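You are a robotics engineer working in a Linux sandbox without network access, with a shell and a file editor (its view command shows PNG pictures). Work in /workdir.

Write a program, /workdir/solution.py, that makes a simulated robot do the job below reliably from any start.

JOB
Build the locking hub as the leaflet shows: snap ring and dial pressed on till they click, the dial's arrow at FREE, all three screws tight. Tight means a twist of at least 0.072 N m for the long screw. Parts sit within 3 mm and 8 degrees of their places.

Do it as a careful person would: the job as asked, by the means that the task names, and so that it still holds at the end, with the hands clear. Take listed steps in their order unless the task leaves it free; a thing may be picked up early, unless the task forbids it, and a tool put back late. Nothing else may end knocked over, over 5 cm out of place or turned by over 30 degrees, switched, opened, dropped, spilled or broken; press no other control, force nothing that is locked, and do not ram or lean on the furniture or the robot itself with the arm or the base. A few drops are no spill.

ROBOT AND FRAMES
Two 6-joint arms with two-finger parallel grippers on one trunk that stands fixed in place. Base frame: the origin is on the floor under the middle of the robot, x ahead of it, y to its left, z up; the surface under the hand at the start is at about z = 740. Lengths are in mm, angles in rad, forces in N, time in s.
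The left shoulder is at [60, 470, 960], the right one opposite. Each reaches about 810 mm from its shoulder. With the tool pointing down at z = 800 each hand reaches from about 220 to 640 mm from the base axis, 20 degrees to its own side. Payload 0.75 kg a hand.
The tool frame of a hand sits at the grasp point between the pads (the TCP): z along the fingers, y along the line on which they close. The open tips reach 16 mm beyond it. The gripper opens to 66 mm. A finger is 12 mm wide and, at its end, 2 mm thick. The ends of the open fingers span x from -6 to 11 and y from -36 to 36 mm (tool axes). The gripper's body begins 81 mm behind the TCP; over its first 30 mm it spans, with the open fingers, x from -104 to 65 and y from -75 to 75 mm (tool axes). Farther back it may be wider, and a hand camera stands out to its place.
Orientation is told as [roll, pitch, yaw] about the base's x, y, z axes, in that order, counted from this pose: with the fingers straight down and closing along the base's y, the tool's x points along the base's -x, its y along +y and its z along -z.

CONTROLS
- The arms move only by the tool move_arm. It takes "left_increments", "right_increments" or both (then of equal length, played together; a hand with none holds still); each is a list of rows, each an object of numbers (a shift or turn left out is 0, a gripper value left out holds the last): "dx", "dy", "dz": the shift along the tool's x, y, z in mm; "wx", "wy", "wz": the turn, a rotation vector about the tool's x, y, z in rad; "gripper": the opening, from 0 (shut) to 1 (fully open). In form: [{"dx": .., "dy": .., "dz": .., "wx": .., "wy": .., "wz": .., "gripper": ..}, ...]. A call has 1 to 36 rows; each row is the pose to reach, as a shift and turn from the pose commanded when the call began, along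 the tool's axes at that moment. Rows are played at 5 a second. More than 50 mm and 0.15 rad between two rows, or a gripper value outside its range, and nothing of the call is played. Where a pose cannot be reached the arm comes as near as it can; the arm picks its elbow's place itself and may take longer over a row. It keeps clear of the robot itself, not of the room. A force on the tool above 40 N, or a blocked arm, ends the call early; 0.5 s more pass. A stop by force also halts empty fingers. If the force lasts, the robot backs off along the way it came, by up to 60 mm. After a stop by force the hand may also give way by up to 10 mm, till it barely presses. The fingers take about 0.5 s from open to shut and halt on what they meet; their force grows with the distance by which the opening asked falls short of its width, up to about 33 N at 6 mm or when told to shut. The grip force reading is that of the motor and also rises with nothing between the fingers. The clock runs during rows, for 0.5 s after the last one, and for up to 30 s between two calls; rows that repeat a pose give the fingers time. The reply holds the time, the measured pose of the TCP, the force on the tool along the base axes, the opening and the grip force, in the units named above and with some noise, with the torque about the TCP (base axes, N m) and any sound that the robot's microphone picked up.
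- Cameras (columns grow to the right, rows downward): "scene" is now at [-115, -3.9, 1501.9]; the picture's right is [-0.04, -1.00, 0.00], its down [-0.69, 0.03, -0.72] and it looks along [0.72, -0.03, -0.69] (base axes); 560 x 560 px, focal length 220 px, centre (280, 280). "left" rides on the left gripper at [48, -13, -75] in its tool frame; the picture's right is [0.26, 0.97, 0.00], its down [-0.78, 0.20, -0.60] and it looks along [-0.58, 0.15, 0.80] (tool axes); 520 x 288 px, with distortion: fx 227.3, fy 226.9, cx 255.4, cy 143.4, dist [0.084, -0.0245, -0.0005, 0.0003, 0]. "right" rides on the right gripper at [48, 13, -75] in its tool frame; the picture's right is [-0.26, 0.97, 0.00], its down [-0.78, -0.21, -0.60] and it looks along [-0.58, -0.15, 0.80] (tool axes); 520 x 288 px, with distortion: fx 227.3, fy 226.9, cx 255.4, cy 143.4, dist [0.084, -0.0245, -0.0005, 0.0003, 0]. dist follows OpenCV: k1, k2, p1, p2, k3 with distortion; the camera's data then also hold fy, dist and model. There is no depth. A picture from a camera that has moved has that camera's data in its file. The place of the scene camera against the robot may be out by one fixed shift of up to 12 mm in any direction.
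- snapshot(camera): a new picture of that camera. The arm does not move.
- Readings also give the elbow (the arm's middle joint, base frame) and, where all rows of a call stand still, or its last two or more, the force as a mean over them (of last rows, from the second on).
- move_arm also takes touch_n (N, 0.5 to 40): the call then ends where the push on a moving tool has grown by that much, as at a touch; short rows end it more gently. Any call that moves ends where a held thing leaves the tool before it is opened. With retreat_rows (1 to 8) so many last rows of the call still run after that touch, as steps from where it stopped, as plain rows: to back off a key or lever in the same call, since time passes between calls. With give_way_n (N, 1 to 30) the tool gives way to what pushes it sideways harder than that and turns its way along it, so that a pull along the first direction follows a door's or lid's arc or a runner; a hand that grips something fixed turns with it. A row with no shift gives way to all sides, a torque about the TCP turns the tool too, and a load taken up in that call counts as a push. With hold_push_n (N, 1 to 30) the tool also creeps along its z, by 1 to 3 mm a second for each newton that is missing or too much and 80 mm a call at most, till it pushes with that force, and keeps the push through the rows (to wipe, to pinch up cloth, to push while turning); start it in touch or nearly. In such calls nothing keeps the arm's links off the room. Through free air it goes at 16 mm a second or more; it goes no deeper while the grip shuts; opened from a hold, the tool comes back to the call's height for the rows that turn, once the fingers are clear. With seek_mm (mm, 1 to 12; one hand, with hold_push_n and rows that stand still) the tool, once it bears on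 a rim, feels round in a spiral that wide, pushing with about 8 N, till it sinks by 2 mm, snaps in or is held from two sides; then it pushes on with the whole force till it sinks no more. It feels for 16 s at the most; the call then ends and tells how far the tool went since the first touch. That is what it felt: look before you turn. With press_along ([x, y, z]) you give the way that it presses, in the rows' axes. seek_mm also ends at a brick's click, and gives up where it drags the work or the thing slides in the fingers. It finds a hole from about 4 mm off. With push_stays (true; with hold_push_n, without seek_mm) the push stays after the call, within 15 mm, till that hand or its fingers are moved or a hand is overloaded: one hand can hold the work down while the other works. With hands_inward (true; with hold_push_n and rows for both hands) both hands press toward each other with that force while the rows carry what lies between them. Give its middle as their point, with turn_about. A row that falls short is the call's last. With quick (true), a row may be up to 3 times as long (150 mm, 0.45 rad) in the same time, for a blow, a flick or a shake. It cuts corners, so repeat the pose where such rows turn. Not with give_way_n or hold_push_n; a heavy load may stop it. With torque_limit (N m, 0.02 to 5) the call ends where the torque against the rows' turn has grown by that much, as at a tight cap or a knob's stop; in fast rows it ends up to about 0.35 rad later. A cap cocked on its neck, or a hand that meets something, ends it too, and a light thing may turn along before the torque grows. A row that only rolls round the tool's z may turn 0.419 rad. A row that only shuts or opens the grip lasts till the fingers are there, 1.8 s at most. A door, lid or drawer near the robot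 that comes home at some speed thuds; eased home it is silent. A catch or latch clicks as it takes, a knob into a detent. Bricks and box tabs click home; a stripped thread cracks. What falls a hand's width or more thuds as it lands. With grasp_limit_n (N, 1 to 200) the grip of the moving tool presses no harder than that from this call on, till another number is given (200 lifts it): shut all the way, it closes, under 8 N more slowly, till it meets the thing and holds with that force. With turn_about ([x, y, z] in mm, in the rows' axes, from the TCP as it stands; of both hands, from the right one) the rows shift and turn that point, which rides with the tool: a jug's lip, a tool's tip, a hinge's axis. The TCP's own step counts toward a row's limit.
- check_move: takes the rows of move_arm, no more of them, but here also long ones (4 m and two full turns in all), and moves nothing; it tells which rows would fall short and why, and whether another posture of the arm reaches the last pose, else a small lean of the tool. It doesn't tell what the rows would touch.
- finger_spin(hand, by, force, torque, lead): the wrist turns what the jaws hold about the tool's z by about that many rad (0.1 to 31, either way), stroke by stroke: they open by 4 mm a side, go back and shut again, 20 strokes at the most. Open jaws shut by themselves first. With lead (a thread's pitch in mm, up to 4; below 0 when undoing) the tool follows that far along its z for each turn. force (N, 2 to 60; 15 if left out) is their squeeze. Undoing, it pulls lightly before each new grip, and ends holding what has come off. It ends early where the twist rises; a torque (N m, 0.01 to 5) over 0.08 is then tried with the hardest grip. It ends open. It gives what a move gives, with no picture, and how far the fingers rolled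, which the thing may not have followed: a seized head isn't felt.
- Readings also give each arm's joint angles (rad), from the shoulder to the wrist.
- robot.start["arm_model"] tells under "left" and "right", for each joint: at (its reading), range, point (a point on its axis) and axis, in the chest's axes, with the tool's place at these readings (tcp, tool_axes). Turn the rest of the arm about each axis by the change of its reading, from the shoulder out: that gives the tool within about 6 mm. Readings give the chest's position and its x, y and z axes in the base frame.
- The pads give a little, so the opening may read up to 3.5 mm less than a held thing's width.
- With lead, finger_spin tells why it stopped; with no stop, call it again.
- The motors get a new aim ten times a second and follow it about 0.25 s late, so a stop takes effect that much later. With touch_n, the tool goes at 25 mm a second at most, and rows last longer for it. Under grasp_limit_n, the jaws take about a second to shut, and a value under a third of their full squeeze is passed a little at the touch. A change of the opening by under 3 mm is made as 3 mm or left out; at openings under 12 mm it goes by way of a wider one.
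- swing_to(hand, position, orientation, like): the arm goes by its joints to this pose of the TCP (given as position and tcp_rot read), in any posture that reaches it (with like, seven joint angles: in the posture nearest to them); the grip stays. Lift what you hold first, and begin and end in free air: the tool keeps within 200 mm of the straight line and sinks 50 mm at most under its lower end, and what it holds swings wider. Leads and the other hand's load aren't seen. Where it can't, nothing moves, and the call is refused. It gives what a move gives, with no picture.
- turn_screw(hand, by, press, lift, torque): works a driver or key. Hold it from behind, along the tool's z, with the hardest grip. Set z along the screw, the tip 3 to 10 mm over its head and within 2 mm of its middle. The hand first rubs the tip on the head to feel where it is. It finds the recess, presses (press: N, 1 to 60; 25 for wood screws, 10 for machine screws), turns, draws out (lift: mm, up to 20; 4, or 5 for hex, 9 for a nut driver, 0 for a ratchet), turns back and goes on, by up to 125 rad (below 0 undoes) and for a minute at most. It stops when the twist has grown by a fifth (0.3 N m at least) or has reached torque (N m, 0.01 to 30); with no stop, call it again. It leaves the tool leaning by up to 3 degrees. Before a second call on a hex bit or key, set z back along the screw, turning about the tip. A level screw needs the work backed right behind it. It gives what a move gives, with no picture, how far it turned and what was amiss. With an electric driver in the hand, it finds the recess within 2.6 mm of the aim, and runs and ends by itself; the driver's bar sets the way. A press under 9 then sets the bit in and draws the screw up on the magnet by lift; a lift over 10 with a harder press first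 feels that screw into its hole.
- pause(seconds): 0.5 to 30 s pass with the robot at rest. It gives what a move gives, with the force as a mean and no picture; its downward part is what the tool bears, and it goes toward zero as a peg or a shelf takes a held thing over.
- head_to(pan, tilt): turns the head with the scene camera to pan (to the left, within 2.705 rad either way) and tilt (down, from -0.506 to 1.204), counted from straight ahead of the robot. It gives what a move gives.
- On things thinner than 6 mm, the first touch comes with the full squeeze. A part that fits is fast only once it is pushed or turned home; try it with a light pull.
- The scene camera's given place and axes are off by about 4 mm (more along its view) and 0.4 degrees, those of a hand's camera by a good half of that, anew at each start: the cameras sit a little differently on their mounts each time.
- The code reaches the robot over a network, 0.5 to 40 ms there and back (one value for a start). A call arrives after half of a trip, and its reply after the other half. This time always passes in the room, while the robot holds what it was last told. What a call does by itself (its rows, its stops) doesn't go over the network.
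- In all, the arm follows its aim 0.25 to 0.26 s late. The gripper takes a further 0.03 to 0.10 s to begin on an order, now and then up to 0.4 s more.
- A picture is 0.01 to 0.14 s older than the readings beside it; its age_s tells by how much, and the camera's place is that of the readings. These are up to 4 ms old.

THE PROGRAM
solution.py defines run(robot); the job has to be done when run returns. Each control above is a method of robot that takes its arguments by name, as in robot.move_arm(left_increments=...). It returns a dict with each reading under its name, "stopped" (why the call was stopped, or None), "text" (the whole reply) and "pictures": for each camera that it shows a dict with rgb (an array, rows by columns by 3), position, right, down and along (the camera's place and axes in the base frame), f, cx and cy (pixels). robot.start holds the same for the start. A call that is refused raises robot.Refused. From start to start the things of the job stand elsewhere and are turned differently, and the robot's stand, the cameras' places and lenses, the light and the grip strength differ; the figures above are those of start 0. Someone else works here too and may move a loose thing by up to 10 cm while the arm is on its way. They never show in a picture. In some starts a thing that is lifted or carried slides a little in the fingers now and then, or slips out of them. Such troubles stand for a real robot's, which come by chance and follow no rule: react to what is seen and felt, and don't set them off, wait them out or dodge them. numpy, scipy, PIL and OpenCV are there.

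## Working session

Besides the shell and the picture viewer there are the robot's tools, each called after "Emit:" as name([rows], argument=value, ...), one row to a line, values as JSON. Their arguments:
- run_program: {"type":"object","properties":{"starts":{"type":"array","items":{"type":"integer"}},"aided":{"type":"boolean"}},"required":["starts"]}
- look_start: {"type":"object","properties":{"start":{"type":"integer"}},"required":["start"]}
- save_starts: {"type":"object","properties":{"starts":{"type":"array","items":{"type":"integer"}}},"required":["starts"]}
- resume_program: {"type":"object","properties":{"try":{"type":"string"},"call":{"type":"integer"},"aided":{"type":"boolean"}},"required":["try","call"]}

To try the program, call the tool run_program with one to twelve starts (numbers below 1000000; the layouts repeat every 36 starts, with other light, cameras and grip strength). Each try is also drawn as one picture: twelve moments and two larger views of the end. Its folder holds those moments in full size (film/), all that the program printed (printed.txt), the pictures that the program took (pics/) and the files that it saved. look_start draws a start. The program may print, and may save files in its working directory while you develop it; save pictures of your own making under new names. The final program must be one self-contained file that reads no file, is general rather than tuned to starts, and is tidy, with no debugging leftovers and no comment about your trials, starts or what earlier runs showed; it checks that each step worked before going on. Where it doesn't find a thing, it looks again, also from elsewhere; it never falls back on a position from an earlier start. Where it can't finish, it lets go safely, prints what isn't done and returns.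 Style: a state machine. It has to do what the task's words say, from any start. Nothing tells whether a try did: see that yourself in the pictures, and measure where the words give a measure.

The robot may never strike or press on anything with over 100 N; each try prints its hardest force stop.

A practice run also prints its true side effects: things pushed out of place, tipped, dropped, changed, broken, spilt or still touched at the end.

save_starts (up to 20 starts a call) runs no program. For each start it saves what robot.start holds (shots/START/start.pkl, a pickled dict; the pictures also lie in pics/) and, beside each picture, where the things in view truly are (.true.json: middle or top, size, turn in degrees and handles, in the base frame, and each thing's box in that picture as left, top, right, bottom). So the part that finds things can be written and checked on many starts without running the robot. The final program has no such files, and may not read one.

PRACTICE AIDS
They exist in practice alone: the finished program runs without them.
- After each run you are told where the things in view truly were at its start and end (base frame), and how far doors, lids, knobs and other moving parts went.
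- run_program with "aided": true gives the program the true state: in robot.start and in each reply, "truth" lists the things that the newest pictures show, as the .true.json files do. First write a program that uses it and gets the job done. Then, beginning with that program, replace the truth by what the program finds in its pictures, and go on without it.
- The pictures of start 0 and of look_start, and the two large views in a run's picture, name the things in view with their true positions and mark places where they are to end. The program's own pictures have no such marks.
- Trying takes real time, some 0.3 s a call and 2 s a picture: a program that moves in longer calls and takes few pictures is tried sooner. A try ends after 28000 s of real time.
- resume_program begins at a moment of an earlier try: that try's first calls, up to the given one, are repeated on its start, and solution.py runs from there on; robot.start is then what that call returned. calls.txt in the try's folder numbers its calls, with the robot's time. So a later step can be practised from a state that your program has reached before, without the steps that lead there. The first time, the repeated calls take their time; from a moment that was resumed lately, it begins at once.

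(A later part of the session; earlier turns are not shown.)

```bash
cd /workdir && cat src/h_work.py
```

```text
# ---------------------------------------------------------------- the bench

OFFSET_DOUBT = np.array([0.03, 0.015, 0.02, 0.035, 0.04, 0.035, 8.0, 8.0, 5.0])
SIGHTING_DOUBT = [0.25, 0.25, 0.3, 0.003, 0.003, 0.002]
SEEN = 0.55
ROOM = 22.0
TRUNK = block(np.eye(4), 915.0, half=(135, 200))
FINGER_GAP = 17.0


def keep_turn(part, T, like):
    """Of the poses in which a part looks just as at T, the one that is turned most like another."""
    turn = yaw_of(inv(T) @ like)
    return T @ pose(R=rot_z(turn - wrap(turn, part.period) if part.period else turn))


class Hold:
    """A part in a hand, with its pose in the tool's frame."""

    def __init__(self, part, pose, width):
        self.part, self.pose, self.width = part, pose, width


class Move:
    """How a part is taken next, and where to: to a spot on the table, or, with none, to the hub at some turn."""

    def __init__(self, worth, arm, grip, turn, spot=None, dragged=False):
        self.worth, self.arm, self.grip, self.turn, self.spot, self.dragged = worth, arm, grip, turn, spot, dragged


class Bench:
    """What is known of the bench and of the arms' errors, and the ways that the hands can take over it."""

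    def __init__(self, robot):
        left, right = self.arms = [Arm(robot, "left"), Arm(robot, "right")]
        left.partner, right.partner = right, left
        self.parts, self.driver, self.fitted = list_parts(), make_driver(), []
        self.base, self.fixtures, self.sightings = Thing(BASE, None), [], []
        self.setbacks, self.chance = 0, np.random.default_rng(0)

    def loose(self):
        return [part for part in (*self.parts, self.driver) if part not in self.fitted]

    def whim(self, shape=()):
        """Something to add to the worth of choices, so that after a setback another one gets its turn."""
        return self.chance.normal(0, min(0.06 * self.setbacks, 0.25), shape)

    # -- room

    def outline(self, part, shrink=0.0):
        hull = part.hull(part.pose)
        middle = hull.mean(0)
        return block(pose(middle), hull[:, 2].max() - shrink, np.hypot(*(hull - middle)[:, :2].T).max() - shrink)

    def surroundings(self, without=None):
        """All that the hands have to keep clear of, but for the hub."""
        loose = [part for part in self.loose() if part is not without and part.pose is not None]
        return [block(pose([500, 0, 0]), TABLE, half=(900, 900)), TRUNK, *self.fixtures, *map(self.outline, loose)]

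    def hub(self, shrink=0.0):
        """The hub as far as it is built."""
        if self.base.pose is None:
            return []
        T = self.base.pose
        return [block(T, FLANGE - 18, half=(59, 71)), block(T, FLANGE - shrink, 48), block(T, FLANGE + 33 - shrink, 9),
                *[self.outline(part, shrink) for part in self.fitted]]

    def blocks(self, without=None):
        return self.surroundings(without) + self.hub()

    def routes(self, arm, T, opening):
        """Paths to a pose: those with room enough, from the lowest on, and at last the roomiest."""
        points, blocks = bulk(arm, opening or 0.0), self.blocks(arm.held and arm.held.part)

        def room(poses):
            return np.minimum(clearance(poses, points, blocks), apart(poses, points, arm.partner) - 10.0).min()

        tight, routes = min(ROOM, room(np.array([arm.tool, T])) + 5.0), []
        for detour, levels in (([], (0, *range(810, 1021, 30))), ([arm.rest], (0, 900, 990))):
            for level in levels:
                stops = [arm.raised(arm.tool, level), *detour, arm.raised(T, level)]
                across = [q for a, b in zip(stops, stops[1:]) for q in arm.joint_path(arm.joints(a), arm.joints(b))]
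                path = arm.line_path(arm.tool, stops[0], 25.0) + across + arm.line_path(stops[-1], T, 20.0)
                routes.append((min(room(np.array([arm.true_pose(q) for q in across])), ROOM if level or detour else tight), path))
                if routes[-1][0] >= ROOM:
                    yield path
                    if level > 880:
                        break
        yield max(routes, key=lambda route: route[0])[1]

    def travel(self, arm, goals, opening=None):
        """Takes a hand, over everything on the way, to a pose or to the first of some poses that it can get to."""
        blocks, first = self.blocks(arm.held and arm.held.part), None
        for T in np.reshape(goals, (-1, 4, 4))[:10]:
            narrow = arm.held or clearance(T, bulk(arm, opening or 0.0), blocks) < ROOM - 5.0
            near = arm.raised(T, T[2, 3] + 20.0) if narrow else T
            paths = self.routes(arm, near, opening)
            first = first or (T, narrow, next(self.routes(arm, near, opening)))
            path = next(filter(arm.can_follow, paths), None)
            if path:
                break
        else:
            T, narrow, path = first
            say('  NO CHECKED WAY')
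        stopped = arm.follow(path, opening)
        if stopped == OUT_OF_REACH or narrow and not stopped:
            stopped = norm(arm.miss(T, PINCH)) > 60.0 or arm.line(T, 8.0)
        if stopped and (stopped != OUT_OF_REACH or norm(arm.miss(T, PINCH)) > 12.0):
            raise Trouble("the hand was stopped on its way")
        return T

    def park(self, arm):
        self.travel(arm, arm.rest)

    def use(self, arm):
        """Clears the other hand out of this one's way."""
        other = arm.partner
        if other.tool[1, 3] * -other.sign < 370 or other.tool[2, 3] < 940:
            self.park(other)

    # -- the hub, and the arms' errors

    def landmarks(self):
        """What the hub is known by in a picture, and the rest of it."""
        marks = [part for part in self.fitted if part.shape in (BODY, CLUTCH, CAM, COVER)]
        return [self.base, *marks], [part for part in self.fitted if part not in marks]

    def locate(self, arm, picture, q, span, sigmas, hiding=()):
        """Finds the hub in a picture taken with joints q, and takes that into the estimate of the arms' errors."""
        marks, rest = self.landmarks()
        doubts = {picture: doubt(sigmas, picture, self.base.pose)}
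        found = peaks(BASE, picture, [self.base.pose], span, 4, self.fitted)
        starts = [self.base.pose @ inv(T) @ picture.pose for T in found]
        fit = max((Fit(marks, [picture], doubts, (8, 5, 3, 2), {picture: start}, hiding=[*rest, *hiding])
                   for start in starts), key=Fit.score)
        say('  hub', arm.side, 'pic', picture.index, 'score %.2f' % fit.score(), untwist(inv(self.base.pose) @ picture.pose @ inv(fit.poses[picture]) @ self.base.pose) * DEG)
        note(fit)
        if fit.score() < SEEN:
            return None
        picture.pose = fit.poses[picture]
        covariance = 0.3 * fit.covariance(picture) + doubt(SIGHTING_DOUBT, picture, self.base.pose)
        self.sightings.append((arm, q, inv(picture.pose) @ self.base.pose, np.linalg.inv(np.linalg.cholesky(covariance))))
        return picture.pose

    def calibrate(self, base_doubt=1e-3):
        """Finds the arms' errors, and the base's place if that is in doubt, from all sightings of the hub."""
        base = np.r_[self.base.pose[:2, 3], yaw_of(self.base.pose)]
        scale, believed = np.r_[OFFSET_DOUBT, OFFSET_DOUBT, base_doubt * np.array([1, 1, 0.01])], np.r_[np.zeros(18), base]

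        def misses(x):
            self.base.pose = pose([x[18], x[19], FLANGE], rot_z(x[20]))
            for arm, offsets in zip(self.arms, (x[:9], x[9:18])):
                arm.offsets, arm.trim = offsets, np.eye(4)
            world = inv(self.base.pose)
            return np.concatenate([(x - believed) / scale] + [weight @ untwist(seen @ world @ arm.true_pose(q) @ arm.mount)
                                                              for arm, q, seen, weight in self.sightings])

        start = np.r_[self.arms[0].offsets, self.arms[1].offsets, base]
        left = misses(least_squares(misses, start, x_scale=scale, loss="soft_l1", f_scale=2.0, max_nfev=12).x)
        say('  calibrated', len(self.sightings), 'rms %.2f' % np.sqrt((left[21:] ** 2).mean()), *[arm.offsets * np.r_[[100] * 6, 1, 1, 1] for arm in self.arms], self.base.pose[:2, 3])
        for arm in self.arms:
            arm.set_trim(np.eye(4))

    # -- plans

    def spots(self, part, dragged):
        """Free places on the table that a part can be carried or dragged to: the roomiest near a few handy points."""
        grid, blocks = self.bare, self.blocks(part)[1:]
        room = np.minimum(gaps(grid, blocks).min(1), self.margin - 15.0) - part.radius
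        wishes = self.base.pose[:3, 3] * [1, 0, 1] + [[-150, y, 0] for y in (0, 90, -90, 220, -220, 380, -380)]
        if dragged:
            way = part.pose[:3, 3] + np.linspace(0, 1, 16)[:, None, None] * (grid - part.pose[:3, 3])
            rooms = gaps(way, blocks).min(2) - part.radius
            room = np.where(rooms.min(0) > np.minimum(rooms[0] - 1.0, 8.0), room, 0.0)
            wishes = [part.pose[:3, 3] + polar(r, a) for r in (80, 160) for a in np.radians([95, 135, 180, 225, 265])]
        merits = [np.minimum(room, 45) - 0.3 * np.linalg.norm(grid - wish, axis=1) - 1e6 * (room < 14) for wish in wishes]
        return [pose(grid[k]) for k in sorted({int(merit.argmax()) for merit in merits}) if room[k] >= 14]

    def route(self, part):
        """The first move of the best way to bring a part home: at once, or set down once or twice on the way."""
        (grips, worth, lifts), n = all_grips(part), len(HEADINGS)
        outside, hub = self.surroundings(part), self.hub(1.5)

        def table(T, lift, opening):
            return np.array([ease(arm, T @ grips, lift, hand_points(opening), outside, hub) for arm in self.arms])

        def turned(E):
            return np.array([np.roll(E, -k, 1) for k in range(n)])

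        def both(A, B, allowed=lifts):
            return np.where((np.minimum(A, B) >= 0) & allowed, np.minimum(A, B) + 0.15 * np.maximum(A, B) + worth, -9)

        def best(value, step=1, spot=None, dragged=False):
            value = value + self.whim(value.shape) / 2 + self.whim((2, 1, 1))
            k, side, heading, j = np.unravel_index(value.argmax(), value.shape)
            return Move(value.max(), self.arms[side], grips[heading, j], HEADINGS[k * step], spot, dragged)

        here, step = table(part.pose, self.lift(part) + 5, part.opening), max(1, round(part.period / HEADINGS[1]))
        homes = turned(table(self.goal(part, part.free), part.entry - part.free + 25, part.span + 4))[::step]
        moves = [best(both(here, homes), step)]
        if moves[0].worth < 1.5:
            slides = not lifts.all() and part.pose[2, 3] < TABLE + 4
            spots = [(spot, dragged) for dragged in (False, True)[:1 + slides] for spot in self.spots(part, dragged)]
            tables = [turned(table(spot, 30, part.opening)) for spot, _ in spots]
            last = [both(E, homes.max(0)).max((1, 2, 3)) for E in tables]
            slight = (abs(wrap(HEADINGS - yaw_of(part.pose))) < 0.6)[:, None, None, None]
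            for (spot, dragged), E, end in zip(spots, tables, last):
                first = both(here, E, slight if dragged else lifts)
                further = [(E, end), max(zip(tables, last), key=lambda pair: pair[1].max())]
                later = np.array([max(np.minimum(both(A, B).max((1, 2, 3)), e).max() for B, e in further) for A in E])
                for cost, onward in ((0.35, end[:, None, None, None]), (0.7, later[:, None, None, None])):
                    moves.append(best(np.minimum(first, onward) + 0.1 * (first + onward - 4) - cost, 1, spot, dragged))
        return max(moves, key=lambda move: move.worth)

    def way_down(self, arm):
        """The handiest spot and turn at which the held part can be stood on the table."""
        part, grip, moves = arm.held.part, inv(arm.held.pose), [Move(-9, arm, None, 0.0)]
        for spot in self.spots(part, False):
            poses = np.array([spot @ pose(R=rot_z(turn)) @ grip for turn in HEADINGS])
            comfort = ease(arm, poses, 30, hand_points(part.opening), self.surroundings(), self.hub())
            moves.append(Move(comfort.max() + self.whim(), arm, grip, HEADINGS[comfort.argmax()], spot))
        return max(moves, key=lambda move: move.worth)

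    def finger_stroke(self, screw):
        """The hand and the poses with which the fingers turn a screw farthest in one stroke."""
        T = shifted(self.goal(screw, screw.seat), UP * (60.0 - screw.low))
        points, blocks = hand_points(FINGER_GAP), self.surroundings()
        strokes = [(arm, lean, longest_arc(arm, swing(arm, T, grip_pose(screw, 0, lean)), points, blocks))
                   for arm in self.arms for lean in LEANS[2:]]
        arm, _, poses = max(strokes, key=lambda stroke: min(SWING_STEP * len(stroke[2]), 2.0) - stroke[1] + self.whim())
        say('  stroke', arm.side, 'lean', _, 'span', round(np.degrees(SWING_STEP * len(poses))))
        return arm, poses[max(len(poses) // 2 - 18, 0):][:36]

    def driver_grip(self, screws):
        """The grip on the driver with which it can try these screws at most turns of their recesses."""
        driver, blocks, moves = self.driver, self.surroundings(self.driver), []
        for arm in self.arms:
            for lean in np.arange(0.3, 1.21, 0.1):
                grips = np.array([grip_pose(driver, heading, lean) for heading in HEADINGS])
                comfort = ease(arm, driver.pose @ grips, 50, hand_points(driver.opening), blocks, self.hub())
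                arcs = [longest_arc(arm, swing(arm, self.goal(screw, driver.entry + 3), grips[0]),
                                    hand_points(driver.span), blocks) for screw in screws]
                for grip, value in zip(grips[comfort > 0], comfort[comfort > 0]):
                    share = sum(screw.tried_by(yaw_of(arc[0] @ inv(grip)), SWING_STEP * len(arc))[screw.untried].mean()
                                for screw, arc in zip(screws, arcs) if len(arc))
                    spare = sum(min(SWING_STEP * len(arc), 2.1) for arc in arcs) / len(arcs)
                    moves.append(Move(share + 0.3 * spare + 0.3 * value - 0.5 * lean + self.whim(), arm, grip, 0.0))
        return max(moves, key=lambda move: move.worth, default=Move(-9, None, None, 0.0))

    def lift(self, part):
        """How far a part must rise to be clear of what it stands in or on."""
        blocks = np.array(self.blocks(part))
        under = gaps(np.r_[part.pose[:2, 3], TABLE - 1], blocks) < 0
        return max(20.0, blocks[under, 6].max() + 8.0 - part.pose[2, 3])

    def goal(self, part, height, turn=0.0):
        """The pose of a part that is lined up with its mate, at a height over the flange."""
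        mate = next((other for other in self.fitted if other.shape is part.mate), self.base)
        frame = self.base.pose if mate is self.base else mate.pose @ inv(mate.home)
        place = apply(frame, [*part.home[:2, 3], part.entry])
        return pose([place[0], place[1], FLANGE + height], rot_z(yaw_of(self.base.pose) + turn))

    def vantage(self, arm, part, R):
        """A pose with about these axes from which the hand's camera sees a part well, a little from the side."""
        blocks, clutter, hull = self.blocks(), Clutter(self.blocks(part)), part.hull(part.pose)
        P = np.vstack([hull[1::2], 0.3 * hull[::2] + 0.7 * hull[1::2], 0.7 * hull[::2] + 0.3 * hull[1::2]])
        top, views = apply(part.pose, [0, 0, 0.8 * part.height]), []
        for turn, nod, side, ahead in product((0, 0.5, -0.5), (0, 0.3, 0.55), (45, -45), (0, 14)):
            axes = rot_z(turn) @ R @ rot_y(nod)
            T = watch_pose(arm, axes, top + axes @ [-ahead, side, 0], 135 + part.radius, blocks)
            seen = np.mean([arm.sees(T, P + shift) for shift in 5 * np.vstack([np.eye(3), -np.eye(3)])], 0)
            seen = (seen * ~clutter.hides(P, apply(T, arm.mount[:3, 3]))).mean()
            views.append((4 * seen + 0.1 * min(arm.slack(T), 0) - abs(turn) - 0.8 * nod - T[2, 3] / 100 + 3 * self.whim(), T))
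        return max(views, key=lambda view: view[0])[1]

    def posts(self, arm, target):
        """Where the other hand can best watch this one at work on a point, and where from another side."""
        eye, points, blocks = arm.partner, hand_points(OPENING)[::2, :3], self.blocks(arm.held and arm.held.part)
        hand = apply(arm.tool, points)
        hand, spindle, posts = np.vstack([hand, hand + UP * 50, hand - UP * 25]), [self.hub()[2]], []
        for distance in (200, 225, 250):
            for turn, lean, T in viewpoints(eye, (target + self.base.pose[:3, 3]) / 2, distance, blocks):
                room = np.linalg.norm(apply(T, points)[:, None] - hand, axis=2).min()
                ray = unit(apply(T, eye.mount[:3, 3]) - target)
                crosswise = abs(unit(ray[:2]) @ arm.tool[:2, 1])
                hidden = gaps(target + ray * np.arange(15, 60, 5)[:, None], spindle).min() < 8 < norm((target - self.base.pose[:3, 3])[:2])
                worth = min(room, 62) / 10 + 2 * crosswise - 2 * hidden - 2 * abs(lean - 0.45) - 0.4 * abs(turn) - distance / 80
                posts.append((worth + 3 * self.whim(), ray, T))
        _, first_ray, first = max(posts, key=lambda post: post[0])
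        return [first, max(posts, key=lambda post: post[0] + 8 * min(norm(post[1] - first_ray), 0.7))[2]]
```

```bash
cd /workdir && cat src/k_job.py
```

```text
# ---------------------------------------------------------------- the job

RESTING = np.array([6.0, 6.0, 3.0, 0.012, 0.012, 0.15])
IN_HAND = np.array([2.5, 0.5, 2.5, 0.02, 0.1, 0.04])
AT_HUB = np.array([1.5, 1.5, 1.2, 0.006, 0.006, 0.006])
STILL = np.array([0.4, 0.4, 0.4, 0.002, 0.002, 0.002])
IN_PLACE = np.array([0.8, 0.8, 0.6, 0.008, 0.008, 0.02])
FINGERTIP = np.array([7.5, 0.0, 18.0])
BODY_TOP = 34.0
TWISTS = (0.14, 0.08)
PATIENCE = 14


class Job(Survey):
    """The state machine. Each state is a method that returns the next one."""

    def __init__(self, robot):
        super().__init__(robot)
        self.part, self.move, self.watching, self.driver_rest = None, None, [], None

    def slack_screws(self):
        return [part for part in self.parts if part.shape is SCREW and not part.tight]

    # -- measuring

    def in_hand(self, arm, pictures, things=(), doubts=(), hiding=()):
        """Fits the held part, with whatever else is given; the first picture is from the holding hand."""
        part, grip = arm.held.part, arm.tool @ pose(PINCH)
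        part.pose = arm.tool @ arm.held.pose
        doubts = {**dict(doubts), part: doubt(IN_HAND, part, grip) + doubt([0, 0, 0, 0, 0, 0.05])}
        slides = [(0, 0, 0), (0, 0, 0.12), (0, 0, -0.12), (0, 0, 0.24), (0, 0, -0.24), (-1.5, 3, 0), (1.5, -3, 0)]
        fits = [Fit([*things, part], pictures, doubts, starts={part: grip @ twist([x, 0, z, 0, a, 0]) @ inv(grip) @ part.pose},
                    riding={part: pictures[0]}, hiding=hiding) for x, z, a in slides]
        fit = max(fits, key=lambda fit: fit.score(part) + fit.score())
        held = keep_turn(part, arm.mount @ fit.between(pictures[0], part), arm.held.pose)
        say('  hand pics', [p.index for p in pictures], 'part', np.array([fit.score(part, p) for p in pictures]), 'hub', np.array([[fit.score(t, p) for p in pictures] for t in things]).ravel(), 'w', arm.width, 'slid', np.round(untwist(inv(arm.held.pose) @ held) * DEG, 1))
        note(fit)
        arm.held.pose, part.pose = held, None
        return fit

    def watch(self, arm, target, sides=1):
        """Chooses from where the other hand is to watch this one, and takes it there."""
        self.watching = self.posts(arm, target)[:sides]
        self.man_post(arm)

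    def man_post(self, arm):
        eye = arm.partner
        self.travel(eye, self.watching[0], OPENING)
        held = [Thing(arm.held.part.shape, arm.tool @ arm.held.pose)] if arm.held else []
        camera = self.locate(eye, eye.look(arm), eye.q, 14, [6, 6, 6, 0.03, 0.03, 0.03], held)
        if camera is None:
            raise Trouble("the hub is not seen from the side")
        self.calibrate()
        eye.set_trim(camera @ inv(eye.tool @ eye.mount))

    def stereo(self, arm):
        """Pictures of the hub from both hands, what it is known by, the doubts about all these, and the rest of it."""
        pictures, (marks, rest) = [], self.landmarks()
        if len(self.watching) > 1:
            arm.partner.grip(OPENING, 4)
            pictures.append(arm.partner.look(arm))
            self.watching.reverse()
            self.man_post(arm)
        pictures = [arm.look(), *pictures, arm.partner.look(arm)]
        doubts = {mark: doubt(IN_PLACE) for mark in marks if mark.shape in (CAM, COVER)}
        doubts.update({picture: doubt(STILL if k else AT_HUB, picture, self.base.pose) for k, picture in enumerate(pictures)})
        return pictures, marks, doubts, rest

    def adopt(self, arm, fit, pictures, marks):
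        """Takes over what a fit tells of the cameras' places and of the parts on the hub."""
        for hand, picture in ((arm, pictures[0]), (arm.partner, pictures[-1])):
            hand.set_trim(fit.poses[picture] @ inv(picture.pose) @ hand.trim)
        for mark in marks:
            if fit.score(mark) > SEEN:
                mark.pose = fit.poses[mark]

    def sight(self, arm):
        """Measures the held part against the hub, and tells how far it is from its way in."""
        pictures, marks, doubts, rest = self.stereo(arm)
        fit = self.in_hand(arm, pictures, marks, doubts, rest)
        self.adopt(arm, fit, pictures, marks)
        off = untwist(inv(self.goal(self.part, 0, self.move.turn)) @ arm.tool @ arm.held.pose)
        say('    off', np.round(off * DEG, 1), 'cams', *[np.round(untwist(inv(self.base.pose) @ fit.poses[p] @ inv(p.pose) @ self.base.pose) * DEG, 1) for p in pictures], truth_of(self, self.part, arm.tool @ arm.held.pose))
        return off

    # -- handling

    def aim(self, height):
        """The tool's pose with the held part over its mate, at a height over the flange."""
        arm = self.move.arm
        return arm.leant(self.goal(self.part, height, self.move.turn) @ inv(arm.held.pose), arm.held.pose[:3, 3])

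    def enter(self, sides=1):
        """Brings the held part to the hub, and sets it on its mate till the pictures show it lined up and in."""
        arm, part = self.move.arm, self.part
        self.travel(arm, self.aim(part.entry + 13))
        self.watch(arm, self.goal(part, part.entry)[:3, 3], sides)
        self.sight(arm)
        depth = min(4.5, part.entry - part.free)
        for _ in range(7):
            way = arm.approach(self.aim(part.entry), arm.held.pose[:3, 3], 0.55)
            arm.follow([way(height) for height in np.linspace(3, -depth - 0.5, 5)[1:]], free=False)
            say('    stroke', arm.miss(self.aim(part.entry), arm.held.pose[:3, 3]) @ rot_z(arm.azimuth(arm.tool[:3, 3])))
            arm.sink(self.aim(part.entry), arm.held.pose[:3, 3], 1.5 - depth, 3.0)
            off = self.sight(arm)
            if norm(off[:2]) < part.play and norm(off[3:5]) < (0.25 if part.shape is COVER else 0.12):
                if part.shape is PIN:
                    off[2] = arm.sink(self.aim(0), arm.held.pose[:3, 3], part.free, part.push)
                if off[2] < part.entry - depth + 2.7 or part is self.driver:
                    return off[2]
        raise Trouble("the %s does not go in" % part.name)

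    def let_go(self, arm):
        """Opens the fingers round the held part, and takes the hand off it."""
        part = arm.held.part
        arm.relax()
        part.pose, arm.held = arm.tool @ arm.held.pose, None
        arm.grip(min(arm.width + 6, OPENING), 3)
        arm.rise(part.height - part.low + 14)

    def progress(self):
        self.setbacks = 0
        mark_point(self, 'c%d%s' % (len(self.fitted), 't' * (3 - len(self.slack_screws()))))

    # -- states: taking a part

    def choose(self):
        """Takes up the next step of the leaflet."""
        self.part = next((part for part in self.parts if part not in self.fitted), None)
        if self.part is None or self.setbacks > PATIENCE:
            return self.finish
        if self.part.shape is DIAL and self.slack_screws():
            self.part = next((screw for screw in self.slack_screws() if screw.owed > 0), self.driver)
            if self.part is not self.driver:
                return self.run_down
        return self.search if self.part.pose is None else self.plan

    def plan(self):
        part = self.part
        if part.shape is SCREW:
            part.mate = COVER
        self.move = self.driver_grip(self.slack_screws()) if part is self.driver else self.route(part)
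        if self.move.worth < -1:
            raise Trouble("no hand can take the " + part.name)
        say('PLAN', self.part.name, self.move.arm.side, 'worth %.2f' % self.move.worth, 'lean %.2f' % np.arccos(-self.move.grip[2, 2]), 'heading', round(np.degrees(yaw_of(self.move.grip @ pose(R=TOOL_DOWN)))), 'turn', round(np.degrees(self.move.turn)), None if self.move.spot is None else self.move.spot[:2, 3], self.move.dragged, 't', round(REC.t))
        return self.close_in

    def close_in(self):
        """Measures the part from beside it and from just over it."""
        part, arm, grip = self.part, self.move.arm, self.move.grip
        self.use(arm)
        self.travel(arm, self.vantage(arm, part, (part.pose @ grip)[:3, :3]), OPENING)
        first, clutter = arm.look(), [Clutter(self.blocks(part))]
        score, found = spot(part.shape, [first], [part.pose], 12, RESTING, part.period, hiding=clutter)
        say('  first pic', first.index, 'score %.2f' % score, np.round(untwist(inv(part.pose) @ keep_turn(part, found, part.pose)) * DEG, 1), truth_of(self, part, found))
        note_pose(first, part.shape, found)
        if score < SEEN:
            raise Trouble("the %s is not where it was" % part.name)
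        before, part.pose = part.pose, keep_turn(part, found, part.pose)
        if abs(yaw_of(inv(before) @ part.pose)) > 0.2:
            self.setbacks += 1
            return self.choose
        self.travel(arm, shifted(part.pose @ grip, UP * (part.height - part.low + 16)))
        second, ray = arm.look(), unit(part.pose[:3, 3] - first.pose[:3, 3])
        doubts = {part: doubt(RESTING * [0.7, 0.7, 1, 1, 1, 0.6]), first: doubt(STILL, first, part.pose)}
        fit = max((Fit([part], [first, second], doubts, (6, 4, 2), {part: shifted(part.pose, ray * depth)}, hiding=clutter)
                   for depth in (0, -4, 4, -8, 8)), key=lambda fit: fit.score(first) + fit.score(second))
        say('  second pic', second.index, 'score', np.array([fit.score(first), fit.score(second)]), np.round(untwist(inv(part.pose) @ fit.poses[part]) * DEG, 1), fit.poses[part][:3, 3])
        note(fit)
        if min(fit.score(first), fit.score(second)) < 0.75 * SEEN:
            raise Trouble("the two views of the %s do not agree" % part.name)
        part.pose = keep_turn(part, fit.poses[part], part.pose)
        return self.pick

    def pick(self):
        """Takes the part and lifts it."""
        part, arm, grip = self.part, self.move.arm, self.move.grip
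        T = part.pose @ grip
        arm.grip(part.opening, 1)
        way = arm.approach(T, PINCH, 0.8 if part.shape is COVER else 1.2, 8.0, 18.0)
        arm.follow([way(height) for height in (6, 4, 2, 0)], free=part.shape is not COVER)
        if part.shape is COVER:
            arm.press(shifted(T, UP * (arm.miss(T, PINCH)[2] - 1.0)), PINCH, -UP * 8.0, rows=2)
        say('  miss', arm.miss(T, PINCH))
        arm.grip(0, grasp_limit_n=part.squeeze)
        if part.shape is COVER:
            arm.relax()
        say('  width', arm.width, 'force', arm.reply[arm.side + '_finger_force'])
        shallow = part.shape is COVER and arm.width < 39.6 and not self.move.dragged
        if abs(arm.width - part.span + 1.0) > min(3.5, 0.22 * part.span) or shallow:
            raise Trouble("the fingers missed the " + part.name)
        held, pinch = inv(arm.tool) @ part.pose, [0, 0, part.low + 2]
        held[1, 3] += apply(inv(grip), pinch)[1] - apply(held, pinch)[1]
        lift, arm.held, part.pose, q = self.lift(part), Hold(part, held, arm.width), None, arm.q
        if self.move.dragged:
            return self.drag
        if part is self.driver:
            self.driver_rest = q, held
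        arm.rise(lift)
        self.in_hand(arm, [arm.look()])
        return self.tighten if part is self.driver else self.insert if self.move.spot is None else self.set_down

    def drag(self):
        """Draws the part over the table to where it can be lifted."""
        arm, part = self.move.arm, self.part
        T = self.move.spot @ pose(R=rot_z(self.move.turn)) @ inv(arm.held.pose)
        arm.line(shifted(T, UP * (arm.tool[2, 3] - 1.0 - T[2, 3])), 8.0, free=False)
        self.let_go(arm)
        part.pose = pose([*part.pose[:2, 3], TABLE], rot_z(yaw_of(part.pose)))
        return self.choose

    def set_down(self):
        """Stands the part on the table, to be taken anew."""
        arm, part = self.move.arm, self.part
        place = self.move.spot @ pose(R=rot_z(self.move.turn))
        self.use(arm)
        self.travel(arm, shifted(place, UP * 18) @ inv(arm.held.pose))
        self.in_hand(arm, [arm.look()])
        arm.sink(place @ inv(arm.held.pose), arm.held.pose[:3, 3], -8.0, 3.0)
        self.let_go(arm)
        part.pose = pose([*part.pose[:2, 3], TABLE], rot_z(yaw_of(part.pose)))
        return self.choose

    # -- states: fitting a part

    def insert(self):
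        """Enters the held part and lowers it."""
        arm, part = self.move.arm, self.part
        mark_point(self, 'h%d' % len(self.fitted))
        part.pressed, arm.heard = False, False
        self.enter()
        if part.shape is SCREW:
            return self.feed
        if part.free < part.entry and part.shape is not PIN:
            arm.sink(self.aim(0), arm.held.pose[:3, 3], part.free, part.push)
        mark_point(self, 'i%d' % len(self.fitted))
        self.let_go(arm)
        return self.inspect

    def feed(self):
        """Takes a screw on through the body, drawing the cover's hole over the body's on the way."""
        arm, screw = self.move.arm, self.part
        arm.sink(self.aim(0), arm.held.pose[:3, 3], BODY_TOP + 10, 3.0)
        screw.mate = BASE
        for k in range(8):
            aside = polar(0.45 * k ** 0.5, 2.4 * k)
            arm.line(shifted(self.aim(BODY_TOP + 8), aside), 1.5, free=False)
            self.sight(arm)
            arm.line(shifted(self.aim(BODY_TOP + 3), aside), 1.5, free=False)
            if arm.sink(shifted(self.aim(0), aside), arm.held.pose[:3, 3], screw.free, screw.push) < BODY_TOP - 5:
                self.let_go(arm)
                return self.inspect
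        raise Trouble("the screw does not find the body's hole")

    def inspect(self):
        """Measures how the part sits on the hub."""
        arm, part = self.move.arm, self.part
        home = self.goal(part, part.seat, self.move.turn)
        top = apply(home, [0, 0, part.height])
        self.travel(arm, watch_pose(arm, arm.tool[:3, :3], top, 140 + part.radius, self.blocks()), OPENING)
        pictures, marks, doubts, rest = self.stereo(arm)
        part.pose = home
        doubts[part] = doubt([2, 2, 12, 0.1, 0.1, 0.1])
        fits = [Fit([*marks, part], pictures, doubts, starts={part: shifted(home, UP * z)}, hiding=rest)
                for z in np.arange(0, min(part.entry - part.seat, 40) + 3, 3.0)]
        fit = max(fits, key=lambda fit: fit.score(part) + fit.score())
        note(fit)
        self.adopt(arm, fit, pictures, marks)
        part.pose = keep_turn(part, fit.poses[part], home)
        say('  inspect pics', [p.index for p in pictures], 'part', np.array([fit.score(part, p) for p in pictures]), 'hub', np.array([[fit.score(t, p) for p in pictures] for t in marks]).ravel(), 'off', np.round(untwist(inv(home) @ part.pose) * DEG, 1), truth_of(self, part, part.pose))
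        mark_point(self, 'n%d' % len(self.fitted))
        if fit.score(part) < 0.6 * SEEN:
            raise Trouble("the %s is not seen on the hub" % part.name)
        return self.judge

    def judge(self):
        """Decides what the part on the hub still needs."""
        part = self.part
        home = self.goal(part, part.seat, self.move.turn)
        off = untwist(inv(home) @ part.pose)
        lined_up = norm(off[:2]) < part.play + 1.5 and norm(off[3:5]) < 0.15
        seated = lined_up and off[2] < (9.0 if part.shape is SCREW else 2.5)
        if seated and (part.pressed or not part.force):
            if part.shape not in (CAM, COVER, DIAL):
                part.pose = home
            self.fitted.append(part)
            self.progress()
            return self.choose
        self.setbacks += part.pressed or not part.force
        say('  JUDGE not seated', np.round(off * DEG, 1))
        if self.setbacks > PATIENCE:
            return self.finish
        return self.press if lined_up and part.force and part.pose[2, 3] < FLANGE + part.entry else self.plan

    def press(self):
        """Presses the part home with the fingertips."""
        arm, part = self.move.arm, self.part
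        R = arm.tool[:3, :3]
        T = pose(apply(part.pose, [0, 0, part.height]) - R @ FINGERTIP, R)
        self.travel(arm, shifted(T, UP * 16), 20.0 if part.shape is SNAP_RING else 0.0)
        way = arm.approach(T, FINGERTIP, 0.6)
        arm.follow([way(height) for height in (1.5, 0, -1.5)], free=False)
        for force in np.linspace(8, part.force, 6):
            stopped = arm.press(shifted(T, UP * (arm.miss(T, FINGERTIP)[2] - 1.0)), FINGERTIP, -UP * force, rows=2)
            say('    poke %.0f' % force, arm.miss(T, FINGERTIP) @ rot_z(arm.azimuth(T[:3, 3])), 'F', np.round(arm.force @ rot_z(arm.azimuth(T[:3, 3]))), extra(arm.reply)[:80])
            if arm.heard or stopped:
                break
        part.pressed = arm.heard or part.shape is PIN or self.setbacks > 3
        self.setbacks += not part.pressed
        arm.relax()
        arm.rise(20)
        return self.inspect

    # -- states: the screws

    def run_down(self):
        """Runs a screw down with the fingers, stroke by stroke."""
        screw = self.part
        arm, poses = self.finger_stroke(screw)
        if len(poses) < 6:
            raise Trouble("no hand can turn the screw")
        head = apply(inv(poses[0]) @ screw.pose, [0, 0, 62])
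        self.use(arm)
        self.travel(arm, shifted(poses[0], UP * 22), FINGER_GAP)
        self.watch(arm, apply(poses[0], head))
        self.park(arm.partner)
        stroke = [arm.joints(T) for T in poses[::2]]
        way = arm.approach(poses[0], head, 1.0, 11.0, 20.0)
        arm.follow([way(height) for height in (8, 5, 2, 0)], grasp_limit_n=200)
        misses = 0
        while screw.owed > 0 and misses < 4:
            start = heading_of(arm.tool)
            m0 = arm.miss(poses[0], head)
            stopped = arm.follow([stroke[0], *stroke], 0.0, free=False)
            if 6.2 < arm.width < 10.2 and not stopped:
                screw.owed -= (start - heading_of(arm.tool)) % (2 * np.pi)
            else:
                misses += 1
            say('    turn owed %.1f' % screw.owed, 'm0', np.round(m0, 1), 'm1', np.round(arm.miss(poses[::2][-1], head), 1), 'w', arm.width, 'F', np.round(arm.force))
            arm.follow([stroke[-1]] * 2 + (stroke[::-1] if screw.owed > 0 else []), FINGER_GAP)
        arm.rise(25)
        arm.look(); say('   ', truth_of(self, screw, screw.pose))
        mark_point(self, 'r%d' % self.parts.index(screw))
        if screw.owed > 0:
            raise Trouble("the fingers do not get hold of the screw")
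        return self.choose

    def tighten(self):
        """Sets the driver on each screw that its grip suits, and sweeps it round till the twist is reached."""
        arm, driver = self.move.arm, self.driver
        self.setbacks += 1
        mark_point(self, 'd%d' % self.setbacks)
        for screw in self.slack_screws():
            driver.home, points = screw.home, hand_points(arm.width)
            place, grip = self.goal(driver, driver.entry + 3), inv(arm.held.pose)
            poses = longest_arc(arm, swing(arm, place, grip), points, self.surroundings())[:36]
            turns = [yaw_of(inv(place) @ T @ arm.held.pose) for T in poses]
            if not turns or not (screw.tried_by(yaw_of(place) + turns[0], SWING_STEP * len(turns)) & screw.untried).any():
                continue
            self.move.turn = turns[0]
            say('TIGHTEN', self.parts.index(screw), 'arc', round(np.degrees(SWING_STEP * len(turns))), 'from', round(np.degrees(yaw_of(place) + turns[0])), screw.untried.astype(int), truth_of(self, screw, screw.pose))
            if self.enter(sides=2) > driver.entry + 2.5:
                screw.untried[:] = False
            else:
                screw.tight = self.twist(turns)
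                screw.untried &= ~screw.tried_by(yaw_of(place) + turns[0], SWING_STEP * len(turns))
            arm.relax()
            arm.rise(18)
            arm.look(); say('   tight', screw.tight, truth_of(self, screw, screw.pose))
            if screw.tight:
                self.progress()
            elif not screw.untried.any():
                screw.owed, screw.untried[:] = 6 * np.pi, True
        return self.stow

    def twist(self, turns):
        """Sweeps the driver through these turns; tells whether the twist rose to its limit and stayed."""
        arm, driver = self.move.arm, self.driver
        self.park(arm.partner)
        tip, stops = arm.held.pose[:3, 3], []
        height = arm.miss(self.aim(0), tip)[2] - 1.0
        while len(turns) > 1:
            poses = [self.goal(driver, height, turn) @ inv(arm.held.pose) for turn in turns]
            arm.press(poses[0], tip, -UP * 8.0, rows=2)
            stopped = arm.sweep(poses[1:], tip, -UP * 8.0, torque_limit=TWISTS[len(stops) % 2])
            stops.append(yaw_of(inv(self.goal(driver, 0)) @ arm.tool @ arm.held.pose))
            say('    swept from %.0f to %.0f' % (np.degrees(turns[0]), np.degrees(stops[-1])), 'tip', np.round(apply(inv(self.goal(driver, 0)) @ arm.tool, tip), 1), 'tq', arm.reply[arm.side + '_ft_torque'], 'F', np.round(arm.force), 'w', arm.width)
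            if "torque" not in (stopped or ""):
                break
            if len(stops) > 1 and abs(wrap(stops[-1] - stops[-2])) < 0.35:
                return True
            turns = [stops[-1], *[turn for turn in turns if wrap(turn - stops[-1]) < -0.03]]
        return False

    def stow(self):
        """Puts the driver back in its holder."""
        arm, (q, held) = self.move.arm, self.driver_rest
        self.use(arm)
        rest = arm.true_pose(q) @ held
        self.travel(arm, shifted(rest, UP * 54) @ inv(arm.held.pose))
        self.in_hand(arm, [arm.look()])
        for k in range(10):
            T, tip = shifted(rest, polar(1.6 * k ** 0.5, 2.4 * k)) @ inv(arm.held.pose), arm.held.pose[:3, 3]
            arm.approach(shifted(T, UP * 39), tip, 0.8)
            if arm.sink(T, tip, 2.0, 3.0) < 12.0:
                self.let_go(arm)
                arm.look(); say('   stowed', truth_of(self, self.driver, self.driver.pose))
                return self.choose
        raise Trouble("the driver does not go into its holder")

    # -- states: setbacks, and the end

    def recover(self):
        """Frees the hands after a setback. A part that is still held is tried again or put down, another is looked for."""
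        self.setbacks += 1
        for arm in self.arms:
            if not arm.holds():
                arm.held = None
                arm.grip(min(arm.width + 8, OPENING))
            if arm.tool[2, 3] < 900:
                arm.line(arm.raised(arm.tool, arm.tool[2, 3] + 35), 6.0)
        if self.setbacks > PATIENCE + 3:
            return self.finish
        if not any(arm.holds() for arm in self.arms):
            return self.search if self.setbacks <= PATIENCE else self.finish
        if self.part is self.driver:
            return self.stow
        if self.part.shape is SCREW:
            self.part.mate = COVER
            return self.insert
        self.move = self.way_down(self.move.arm)
        return self.set_down if self.move.worth >= 0 else self.insert

    def search(self):
        self.survey()
        return self.choose

    def finish(self):
        for arm in self.arms:
            self.park(arm)
        for part in self.parts:
            if part not in self.fitted:
                print("Not done: the %s is not fitted." % part.name)
            elif part in self.slack_screws():
                print("Not done: a screw is not tight.")
        return None
```

```bash
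cd /workdir && cat tmp/dev.py tmp/x20.py tmp/x22.py tmp/sv.py tmp/env.py tmp/off.py tmp/t3.py; ls tmp runs | head -150
```

```text
import pickle as _pk, time as _time, os, copy
np.set_printoptions(precision=2, suppress=True, linewidth=220)
DEG = np.array([1, 1, 1, 57.3, 57.3, 57.3])
class Rec:
    """dev wrapper: counts calls, keeps replies"""
    def __init__(s, robot, n=0):
        s._r = robot; s.n = n; s.start = robot.start; s.Refused = robot.Refused; s.truth = robot.start.get('truth') or []; s.t = 0; s.last = None
        global REC; REC = s
    def __getattr__(s, name):
        if name.startswith('_'): raise AttributeError(name)
        f = getattr(s._r, name)
        def call(**kw):
            r = f(**kw); s.n += 1; s.last = r; s.t = r.get('t', s.t)
            if r.get('truth'): s.truth = r['truth']
            if r.get('stopped'): say('  [%d] STOPPED: %s' % (s.n, r['stopped'][:150]))
            elif name != 'snapshot' and extra(r).strip() and 'every row' not in r['text']: say('  [%d] TEXT: %s' % (s.n, extra(r)[:160]))
            return r
        return call
def extra(r):
    skip = ('t:', 'left_', 'right_', 'chest', 'head pan', 'right joints', 'left joints', 'stops so far')
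    return ' | '.join(l for l in r['text'].split('\n') if not l.startswith(skip))
_out = open('dbg.txt', 'w'); _t0 = _time.time()
def say(*a):
    print(*a, file=_out); _out.flush()
PICS = []
_look = Arm.look
def look(self, *others):
    p = _look(self, *others); r = REC.last
    p.index = len(PICS); PICS.append(0)
    with open('pics.pkl', 'ab') as f:
        _pk.dump(dict(side=self.side, pic=r['pictures'][self.side], place=p.pose.copy(), tool=self.tool.copy(), q=self.q.copy(), width=self.width,
                      truth=r.get('truth'), call=REC.n, mount=self.mount.copy(), blocked=np.packbits(p.blocked)), f)
    return p
Arm.look = look
def shape_name(sh): return next((k for k, v in globals().items() if v is sh), None)
def note(fit):
    with open('fits2.pkl', 'ab') as f:
        for p in fit.poses:
            if isinstance(p, Picture):
                shown = {t for (q, t) in fit.matches if q is p}
                _pk.dump((p.index, fit.poses[p], [(shape_name(t.shape), T, t in shown) for t, T in fit.poses.items() if not isinstance(t, Picture)]), f)
def note_pose(p, shape, T):
    with open('fits2.pkl', 'ab') as f: _pk.dump((p.index, p.pose, [(shape_name(shape), T, True)]), f)
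_follow = Arm.follow
def follow(self, path, opening=None, free=True, **o):
    q0 = self.q.copy(); r = _follow(self, path, opening, free, **o)
    with open('moves.pkl', 'ab') as f:
        _pk.dump(dict(side=self.side, q0=q0, goal=path[-1], q=self.q.copy(), way=self.way.copy(), n=len(path), free=free, stop=r, force=self.force, call=REC.n,
                      err=self.tool[:3, 3] - self.true_pose(path[-1])[:3, 3], cmd=self.command.copy()), f)
    return r
Arm.follow = follow
BASES = {0:(497,-68),1:(440,142),2:(447,82),3:(497,-22),4:(497,-15),5:(490,-22),6:(555,37),7:(482,132),8:(444,35),9:(552,35),10:(502,87),11:(500,82),12:(447,-65),13:(505,-72)}
TRUTHS = _pk.load(open('/workdir/tmp/truths.pkl', 'rb'))
def tpose(t):
    return pose([*t['centre'][:2], t['foot_top_z'][0]], rot_z(np.radians(t['yaw']) + np.pi / 2))
def truth_of(w, part, T):
    ts = sorted([t for t in REC.truth if t['name'] == part.name], key=lambda t: norm(np.array(t['centre'][:2]) - T[:2, 3]))[:1]
    return ' '.join('TRUE %d %d z%d..%d yaw %d tilt %d' % (*t['centre'][:2], *t['foot_top_z'], t['yaw'] + 90, t['tilt']) for t in ts)
def note_truth(w, truth):
    seen = {}
    for t in truth:
        n = t['name']
        if n in ('gear board', 'long screw holder', 'screwdriver holder'): w.fx[n] = t
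        else: seen.setdefault(n, []).append(t)
    for n, ts in seen.items():
        for t in ts:
            ps = [p for p in (*w.parts, w.driver) if p.name == n]
            if any(p.pose is not None and norm(p.pose[:2, 3] - t['centre'][:2]) < 20 for p in ps): continue
            for p in ps:
                if p.pose is None:
                    p.pose = tpose(t) if p is not w.driver else pose([*t['handles'][0][:2], 743], rot_z(np.radians(t['yaw']) * 0)); break
    F = []
    for n, t in w.fx.items():
        T = pose(t['centre'], rot_z(np.radians(t['yaw'])))
        if n == 'gear board': F += [block(T, 752, half=(100, 75))]
        elif n == 'long screw holder': F += [block(T, 792, half=(70, 15)), block(T, 750, half=(70, 30))]
        elif n == 'screwdriver holder': F += [block(T, 780, half=(25, 25))]
    w.fixtures = F
def aided_survey(w):
    for arm in w.arms: w.park(arm)
    REC.snapshot(camera='scene')
    for p in w.loose():
        if p is w.part or sum(q.name == p.name for q in w.parts) == 1 and any(t['name'] == p.name for t in REC.truth): p.pose = None
    note_truth(w, REC.truth)
    if w.part.pose is None and w.part.shape in (PIN, SCREW):
        arm = w.arms[0]; arm.look(); note_truth(w, REC.truth)
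    say('SEARCH', w.part.name, None if w.part.pose is None else w.part.pose[:3, 3], truth_of(w, w.part, np.eye(4)))
    if w.part.pose is None: raise SystemExit
if not hasattr(Survey, 'survey'): Survey.survey = aided_survey
class _P(_pk.Pickler):
    def persistent_id(s, o):
        if isinstance(o, Rec): return ('rec',)
        if isinstance(o, Shape) and shape_name(o): return ('g', shape_name(o))
        if isinstance(o, type) and globals().get(o.__name__) is o and o.__module__ == Job.__module__: return ('g', o.__name__)
class _U(_pk.Unpickler):
    def persistent_load(s, i): return REC if i[0] == 'rec' else globals()[i[1]]
def mark_point(w, tag):
    with open('ck_%s.pkl' % tag, 'wb') as f: _P(f).dump((REC.n, w))
    say('== %s call %d t %.0f real %.0f' % (tag, REC.n, REC.t, _time.time() - _t0))
def restore(robot, path):
    Rec(robot); n, w = _U(open(path, 'rb')).load(); REC.n = n
    w.arms[0].partner, w.arms[1].partner = w.arms[::-1]
    for p, q in zip(w.parts, list_parts() if len(w.parts) == 14 else []): p.__dict__.update({k: v for k, v in q.__dict__.items() if k not in ('pose', 'mate', 'owed', 'untried', 'tight', 'pressed')})
    return w
def drive(w, state, stop=None, most=5):
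    n = 0
    try:
        while state and not (stop and stop(w, state)):
            try: state = state()
            except Trouble as t:
                say('TROUBLE', t); n += 1
                if n > most: print('too many troubles'); return
                state = w.recover
    except SystemExit: pass
    say('END t %.0f fitted %d' % (REC.t, len(w.fitted)))
def which_layout(robot):
    import glob, json
    me = {t['name']: t['centre'][:2] for t in robot.start['truth']}
    def miss(n):
        o = {t['name']: t['centre'][:2] for t in TRUTHS[n]}
        return np.median([norm(np.array(me[k]) - o[k]) for k in me if k in o])
    return min(TRUTHS, key=miss)
def aided_start(robot, layout=None):
    layout = which_layout(robot) if layout is None else layout; say('layout', layout)
    robot = Rec(robot); w = Job(robot); w.fx = {}
    for arm in w.arms: arm.learn_camera()
    note_truth(w, robot.start['truth'])
    w.base.pose = pose([*BASES[layout], FLANGE])
    for arm in w.arms:
        w.use(arm)
        for k, (turn, lean, distance) in enumerate([(0.0, 0.0, 215), (0.0, 0.6, 150), (-0.8, 0.3, 150), (0.8, 0.3, 150), (0.0, 0.6, 240)]):
            views = viewpoints(arm, w.base.pose[:3, 3], distance, w.blocks())
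            w.travel(arm, min(views, key=lambda v: abs(v[0] - turn) + 2 * abs(v[1] - lean))[2], OPENING)
            w.locate(arm, arm.look(), arm.q, 14 if k else 45, [6, 6, 6, .04, .04, .04] if k else [15, 15, 15, .08, .08, .1]); note_truth(w, robot.truth)
            w.calibrate()
    w.park(w.arms[1]); robot.snapshot(camera='scene'); note_truth(w, robot.truth); note_truth(w, [t for t in TRUTHS[layout] if t['name'] not in {u['name'] for u in robot.truth} or t['name'] in ('dowel pin', 'long screw')])
    bx = w.base.pose[0, 3]
    w.bare = np.array([[x, y, TABLE] for x in np.arange(bx - 200, bx + 150, 15) for y in range(-450, 451, 15)]); w.margin = w.bare[:, 0] - (bx - 240)
    return w
def run(robot):
    w=aided_start(robot)
    drive(w,w.choose)
def run(robot):
    robot=Rec(robot); w=Job(robot); w.fixtures=[HEAD_ROOM]
    for arm in w.arms: arm.learn_camera()
    arm=w.find_base()
    w.gauge(arm); w.gauge(arm.partner)
    for arm in (arm.partner,arm):
        for x,y in OVERLOOKS[::-1]: w.overlook(arm,x,y)
    mark_point(w,'s')
    r=robot.snapshot(camera='scene')
# survey data: w, pictures, truth = load_survey(run)
exec(open('/workdir/tmp/off.py').read())
SRUNS=['048_start1']+['049_start%d'%k for k in (0,2,5,6,8,10,11,13,14,17,18)]
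def load_survey(run):
    w=load_ck(run,'s'); P=stream(rundir(run)+'/pics.pkl'); pics=[]; truth=[]
    for k,e in enumerate(P):
        for t in e['truth'] or []:
            if not any(u['name']==t['name'] and norm(np.array(u['centre'])-t['centre'])<5 for u in truth): truth.append(t)
        if k<2: continue
        arm=w.arms[e['side']=='right']; p=newpic(e); p.pose=arm.true_pose(e['q'])@arm.mount; p.index=k; p.side=e['side']; pics.append(p)
    _c.clear()
    return w,pics,truth
import sys,glob,time; sys.path.insert(0,'/workdir/tmp')
from show import *
for f in sorted(glob.glob('/workdir/src/*.py')): exec(compile(open(f).read(),f,'exec'))
np.set_printoptions(precision=2,suppress=True,linewidth=190)
DEG=np.array([1,1,1,57.3,57.3,57.3])
_c={}
def stream(path):
    if path in _c: return _c[path]
    out=[]
    with open(path,'rb') as f:
        while True:
            try: out.append(pickle.load(f))
            except EOFError: _c[path]=out; return out
def last_run(k=-1): return sorted(glob.glob('/workdir/runs/*'))[k]
def rundir(n):
    if n=='-': return last_run()
    return sorted(glob.glob('/workdir/runs/%03d_*'%int(n)))[0] if str(n).isdigit() else '/workdir/runs/'+n
def mk(e,block=True,other=None):
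    p=Picture(e['pic'],e['place'])
    for x in [e]*block+[other]*(other is not None):
        for H in FINGER_HULLS:
            for V in on_fingers(H,x['width']): p.cover(apply(x['tool'],V))
    return p
def overlay(p,things,crop=150,k=440,centre=None,label=None,dots=True,place=None,hiding=(),flip=True):
    """things: [(shape, pose)]"""
    z=k/crop; keep=p.pose
    if place is not None: p.pose=place
    im=cv2.resize((255*(p.rgb/255)**.7).astype('u1'),None,fx=z,fy=z,interpolation=cv2.INTER_CUBIC)
    ts=[Thing(*t) for t in things]
    if dots and ts:
        f=Fit(ts,[p],{},(),hiding=[Thing(*t) for t in hiding])
        for t in ts:
            E=f.visible(t,p,list(f.poses.keys()-{p}))
            if not len(E): continue
            T=f.between(p,t); m=Match(p,T,E,2); uv=p.pixels(apply(T,E[:,:3]))
            for (u,v),o in zip((uv+.5)*z-.5,p.clear(uv)):
                if o: cv2.circle(im,(int(round(u)),int(round(v))),1,(0,255,255),-1)
            uv=p.pixels(apply(T,m.points))
            for (u,v),d in zip((uv+.5)*z-.5,np.linalg.norm(uv-m.targets,axis=1)):
                if d<1: cv2.circle(im,(int(round(u)),int(round(v))),1,(255,0,255),-1)
    c=(p.project(apply(things[-1][1],[0,0,8]) if centre is None else centre)*z).astype(int); p.pose=keep
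    x0=int(np.clip(c[0]-k//2,0,max(0,im.shape[1]-k))); y0=int(np.clip(c[1]-k//2,0,max(0,im.shape[0]-k)))
    im=im[y0:y0+k,x0:x0+k]
    im=(im[::-1,::-1] if flip else im).copy()
    if label is not None: cv2.putText(im,str(label),(4,16),0,0.55,(255,255,0),1,cv2.LINE_AA)
    return im
def tune(score,x,step=0.3,rounds=3,between=None):
    x=np.array(x,float)
    for r in range(rounds):
        if between: between(x)
        base=score(x)
        for k in range(len(x)):
            for d in (step,-step):
                moved=False
                while True:
                    y=x.copy(); y[k]+=d; v=score(y)
                    if v>base+2e-4: x,base,moved=y,v,True
                    else: break
                if moved: break
        step*=0.6
    print('dims',x,'score %.3f'%base); return x
# offline access to a checkpoint: w=load_ck(run,tag)
import os,sys
exec(open('/workdir/tmp/env.py').read())
os.makedirs('/tmp/off',exist_ok=True); os.chdir('/tmp/off')
exec(open('/workdir/tmp/dev.py').read())
def say(*a): print(*a)
def note(*a): pass
def note_pose(*a): pass
class _Fake: start={}; Refused=Exception
def load_ck(run,tag): return restore(_Fake(),rundir(run)+'/ck_%s.pkl'%tag)
def newpic(e):
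    p=Picture(e['pic'],e['place'].copy()); p.blocked=np.unpackbits(e['blocked'])[:p.blocked.size].reshape(p.blocked.shape); p.index=-1; return p
exec(open('/workdir/tmp/sv.py').read())
ims=[]
for r in SRUNS[:12]:
    w,pics,truth=load_survey(r); t0=time.time()
    bare,wood=w.colours(pics); t1=time.time()
    out=[r]
    T={t['name']:t for t in truth}
    for n,m,half,turns in (('gear board',wood,(75,100),np.arange(-1.55,1.6,.05)),('long screw holder',wood,(30,70),np.arange(-1.55,1.6,.05)),('hub leaflet',~bare,(96,210),np.arange(-.5,.51,.05))):
        S=footprint(m,half,turns); out+=[np.round(S[:2,3]-T[n]['centre'][:2]),round(np.degrees(wrap(yaw_of(S)-np.radians(T[n]['yaw']+90),np.pi)))]
    print(*out,'t %.1f %.1f'%(t1-t0,time.time()-t1))
    ims.append((np.dstack([0*bare,wood*255,bare*160])[::-1,::-1]).astype('u1'))
cv2.imwrite('/workdir/tmp/v.png',np.vstack([np.hstack(ims[k:k+3]) for k in range(0,12,3)])[...,::-1])
runs:
002_start1
003_start0
004_start16
004_start2
005_start2
007_start12
008_start12
008_start48
008_start8
009_start12
009_start8
010_start8
011_start9
012_start9
013_start9
014_start9
015_start9
016_start9
017_start9
018_start9
019_start9
020_start9
021_start9
022_start9
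023_start9
024_start9
025_start9
026_start9
027_start9
028_start9
029_start9
030_start9
031_start9
032_start9
033_start9
034_start1
034_start3
035_start1
035_start3
036_start1
036_start4
037_start0
037_start2
037_start3
037_start4
038_start1
038_start12
038_start3
039_start1
040_start1
041_start12
042_start12
043_start12
044_start12
045_start0
045_start2
045_start3
045_start4
045_start7
045_start9
046_start0
047_start0
047_start1
047_start10
047_start11
047_start13
047_start14
047_start17
047_start18
047_start2
047_start5
047_start6
047_start8
048_start1
049_start0
049_start10
049_start11
049_start13
049_start14
049_start17
049_start18
049_start2
049_start5
049_start6
049_start8

tmp:
ba.py
base.pkl
base1.py
base2.pkl
base2.py
d4.py
db.py
dev.py
dims.pkl
dims.py
dims2.py
dims3.py
e1.py
e2.py
e3.py
e4.py
e5.py
e6.py
env.py
f1.py
f2.py
f3.py
fing.pkl
fing.py
fing2.py
fing3.py
fing4.py
fr.py
fv.py
k2.py
kin1.py
lib0.py
lib1.py
m1.py
m2.py
m2x.py
m3.py
mont.png
mont.py
o1.py
o2.py
off.py
ortho.py
plot.py
rect.py
s2.py
s3.py
show.py
sv.py
t.py
t1.py
t2.py
t3.py
t4.py
t5.py
t6.py
t7.py
tl.py
truths.pkl
tune.py
v.png
v1.py
```

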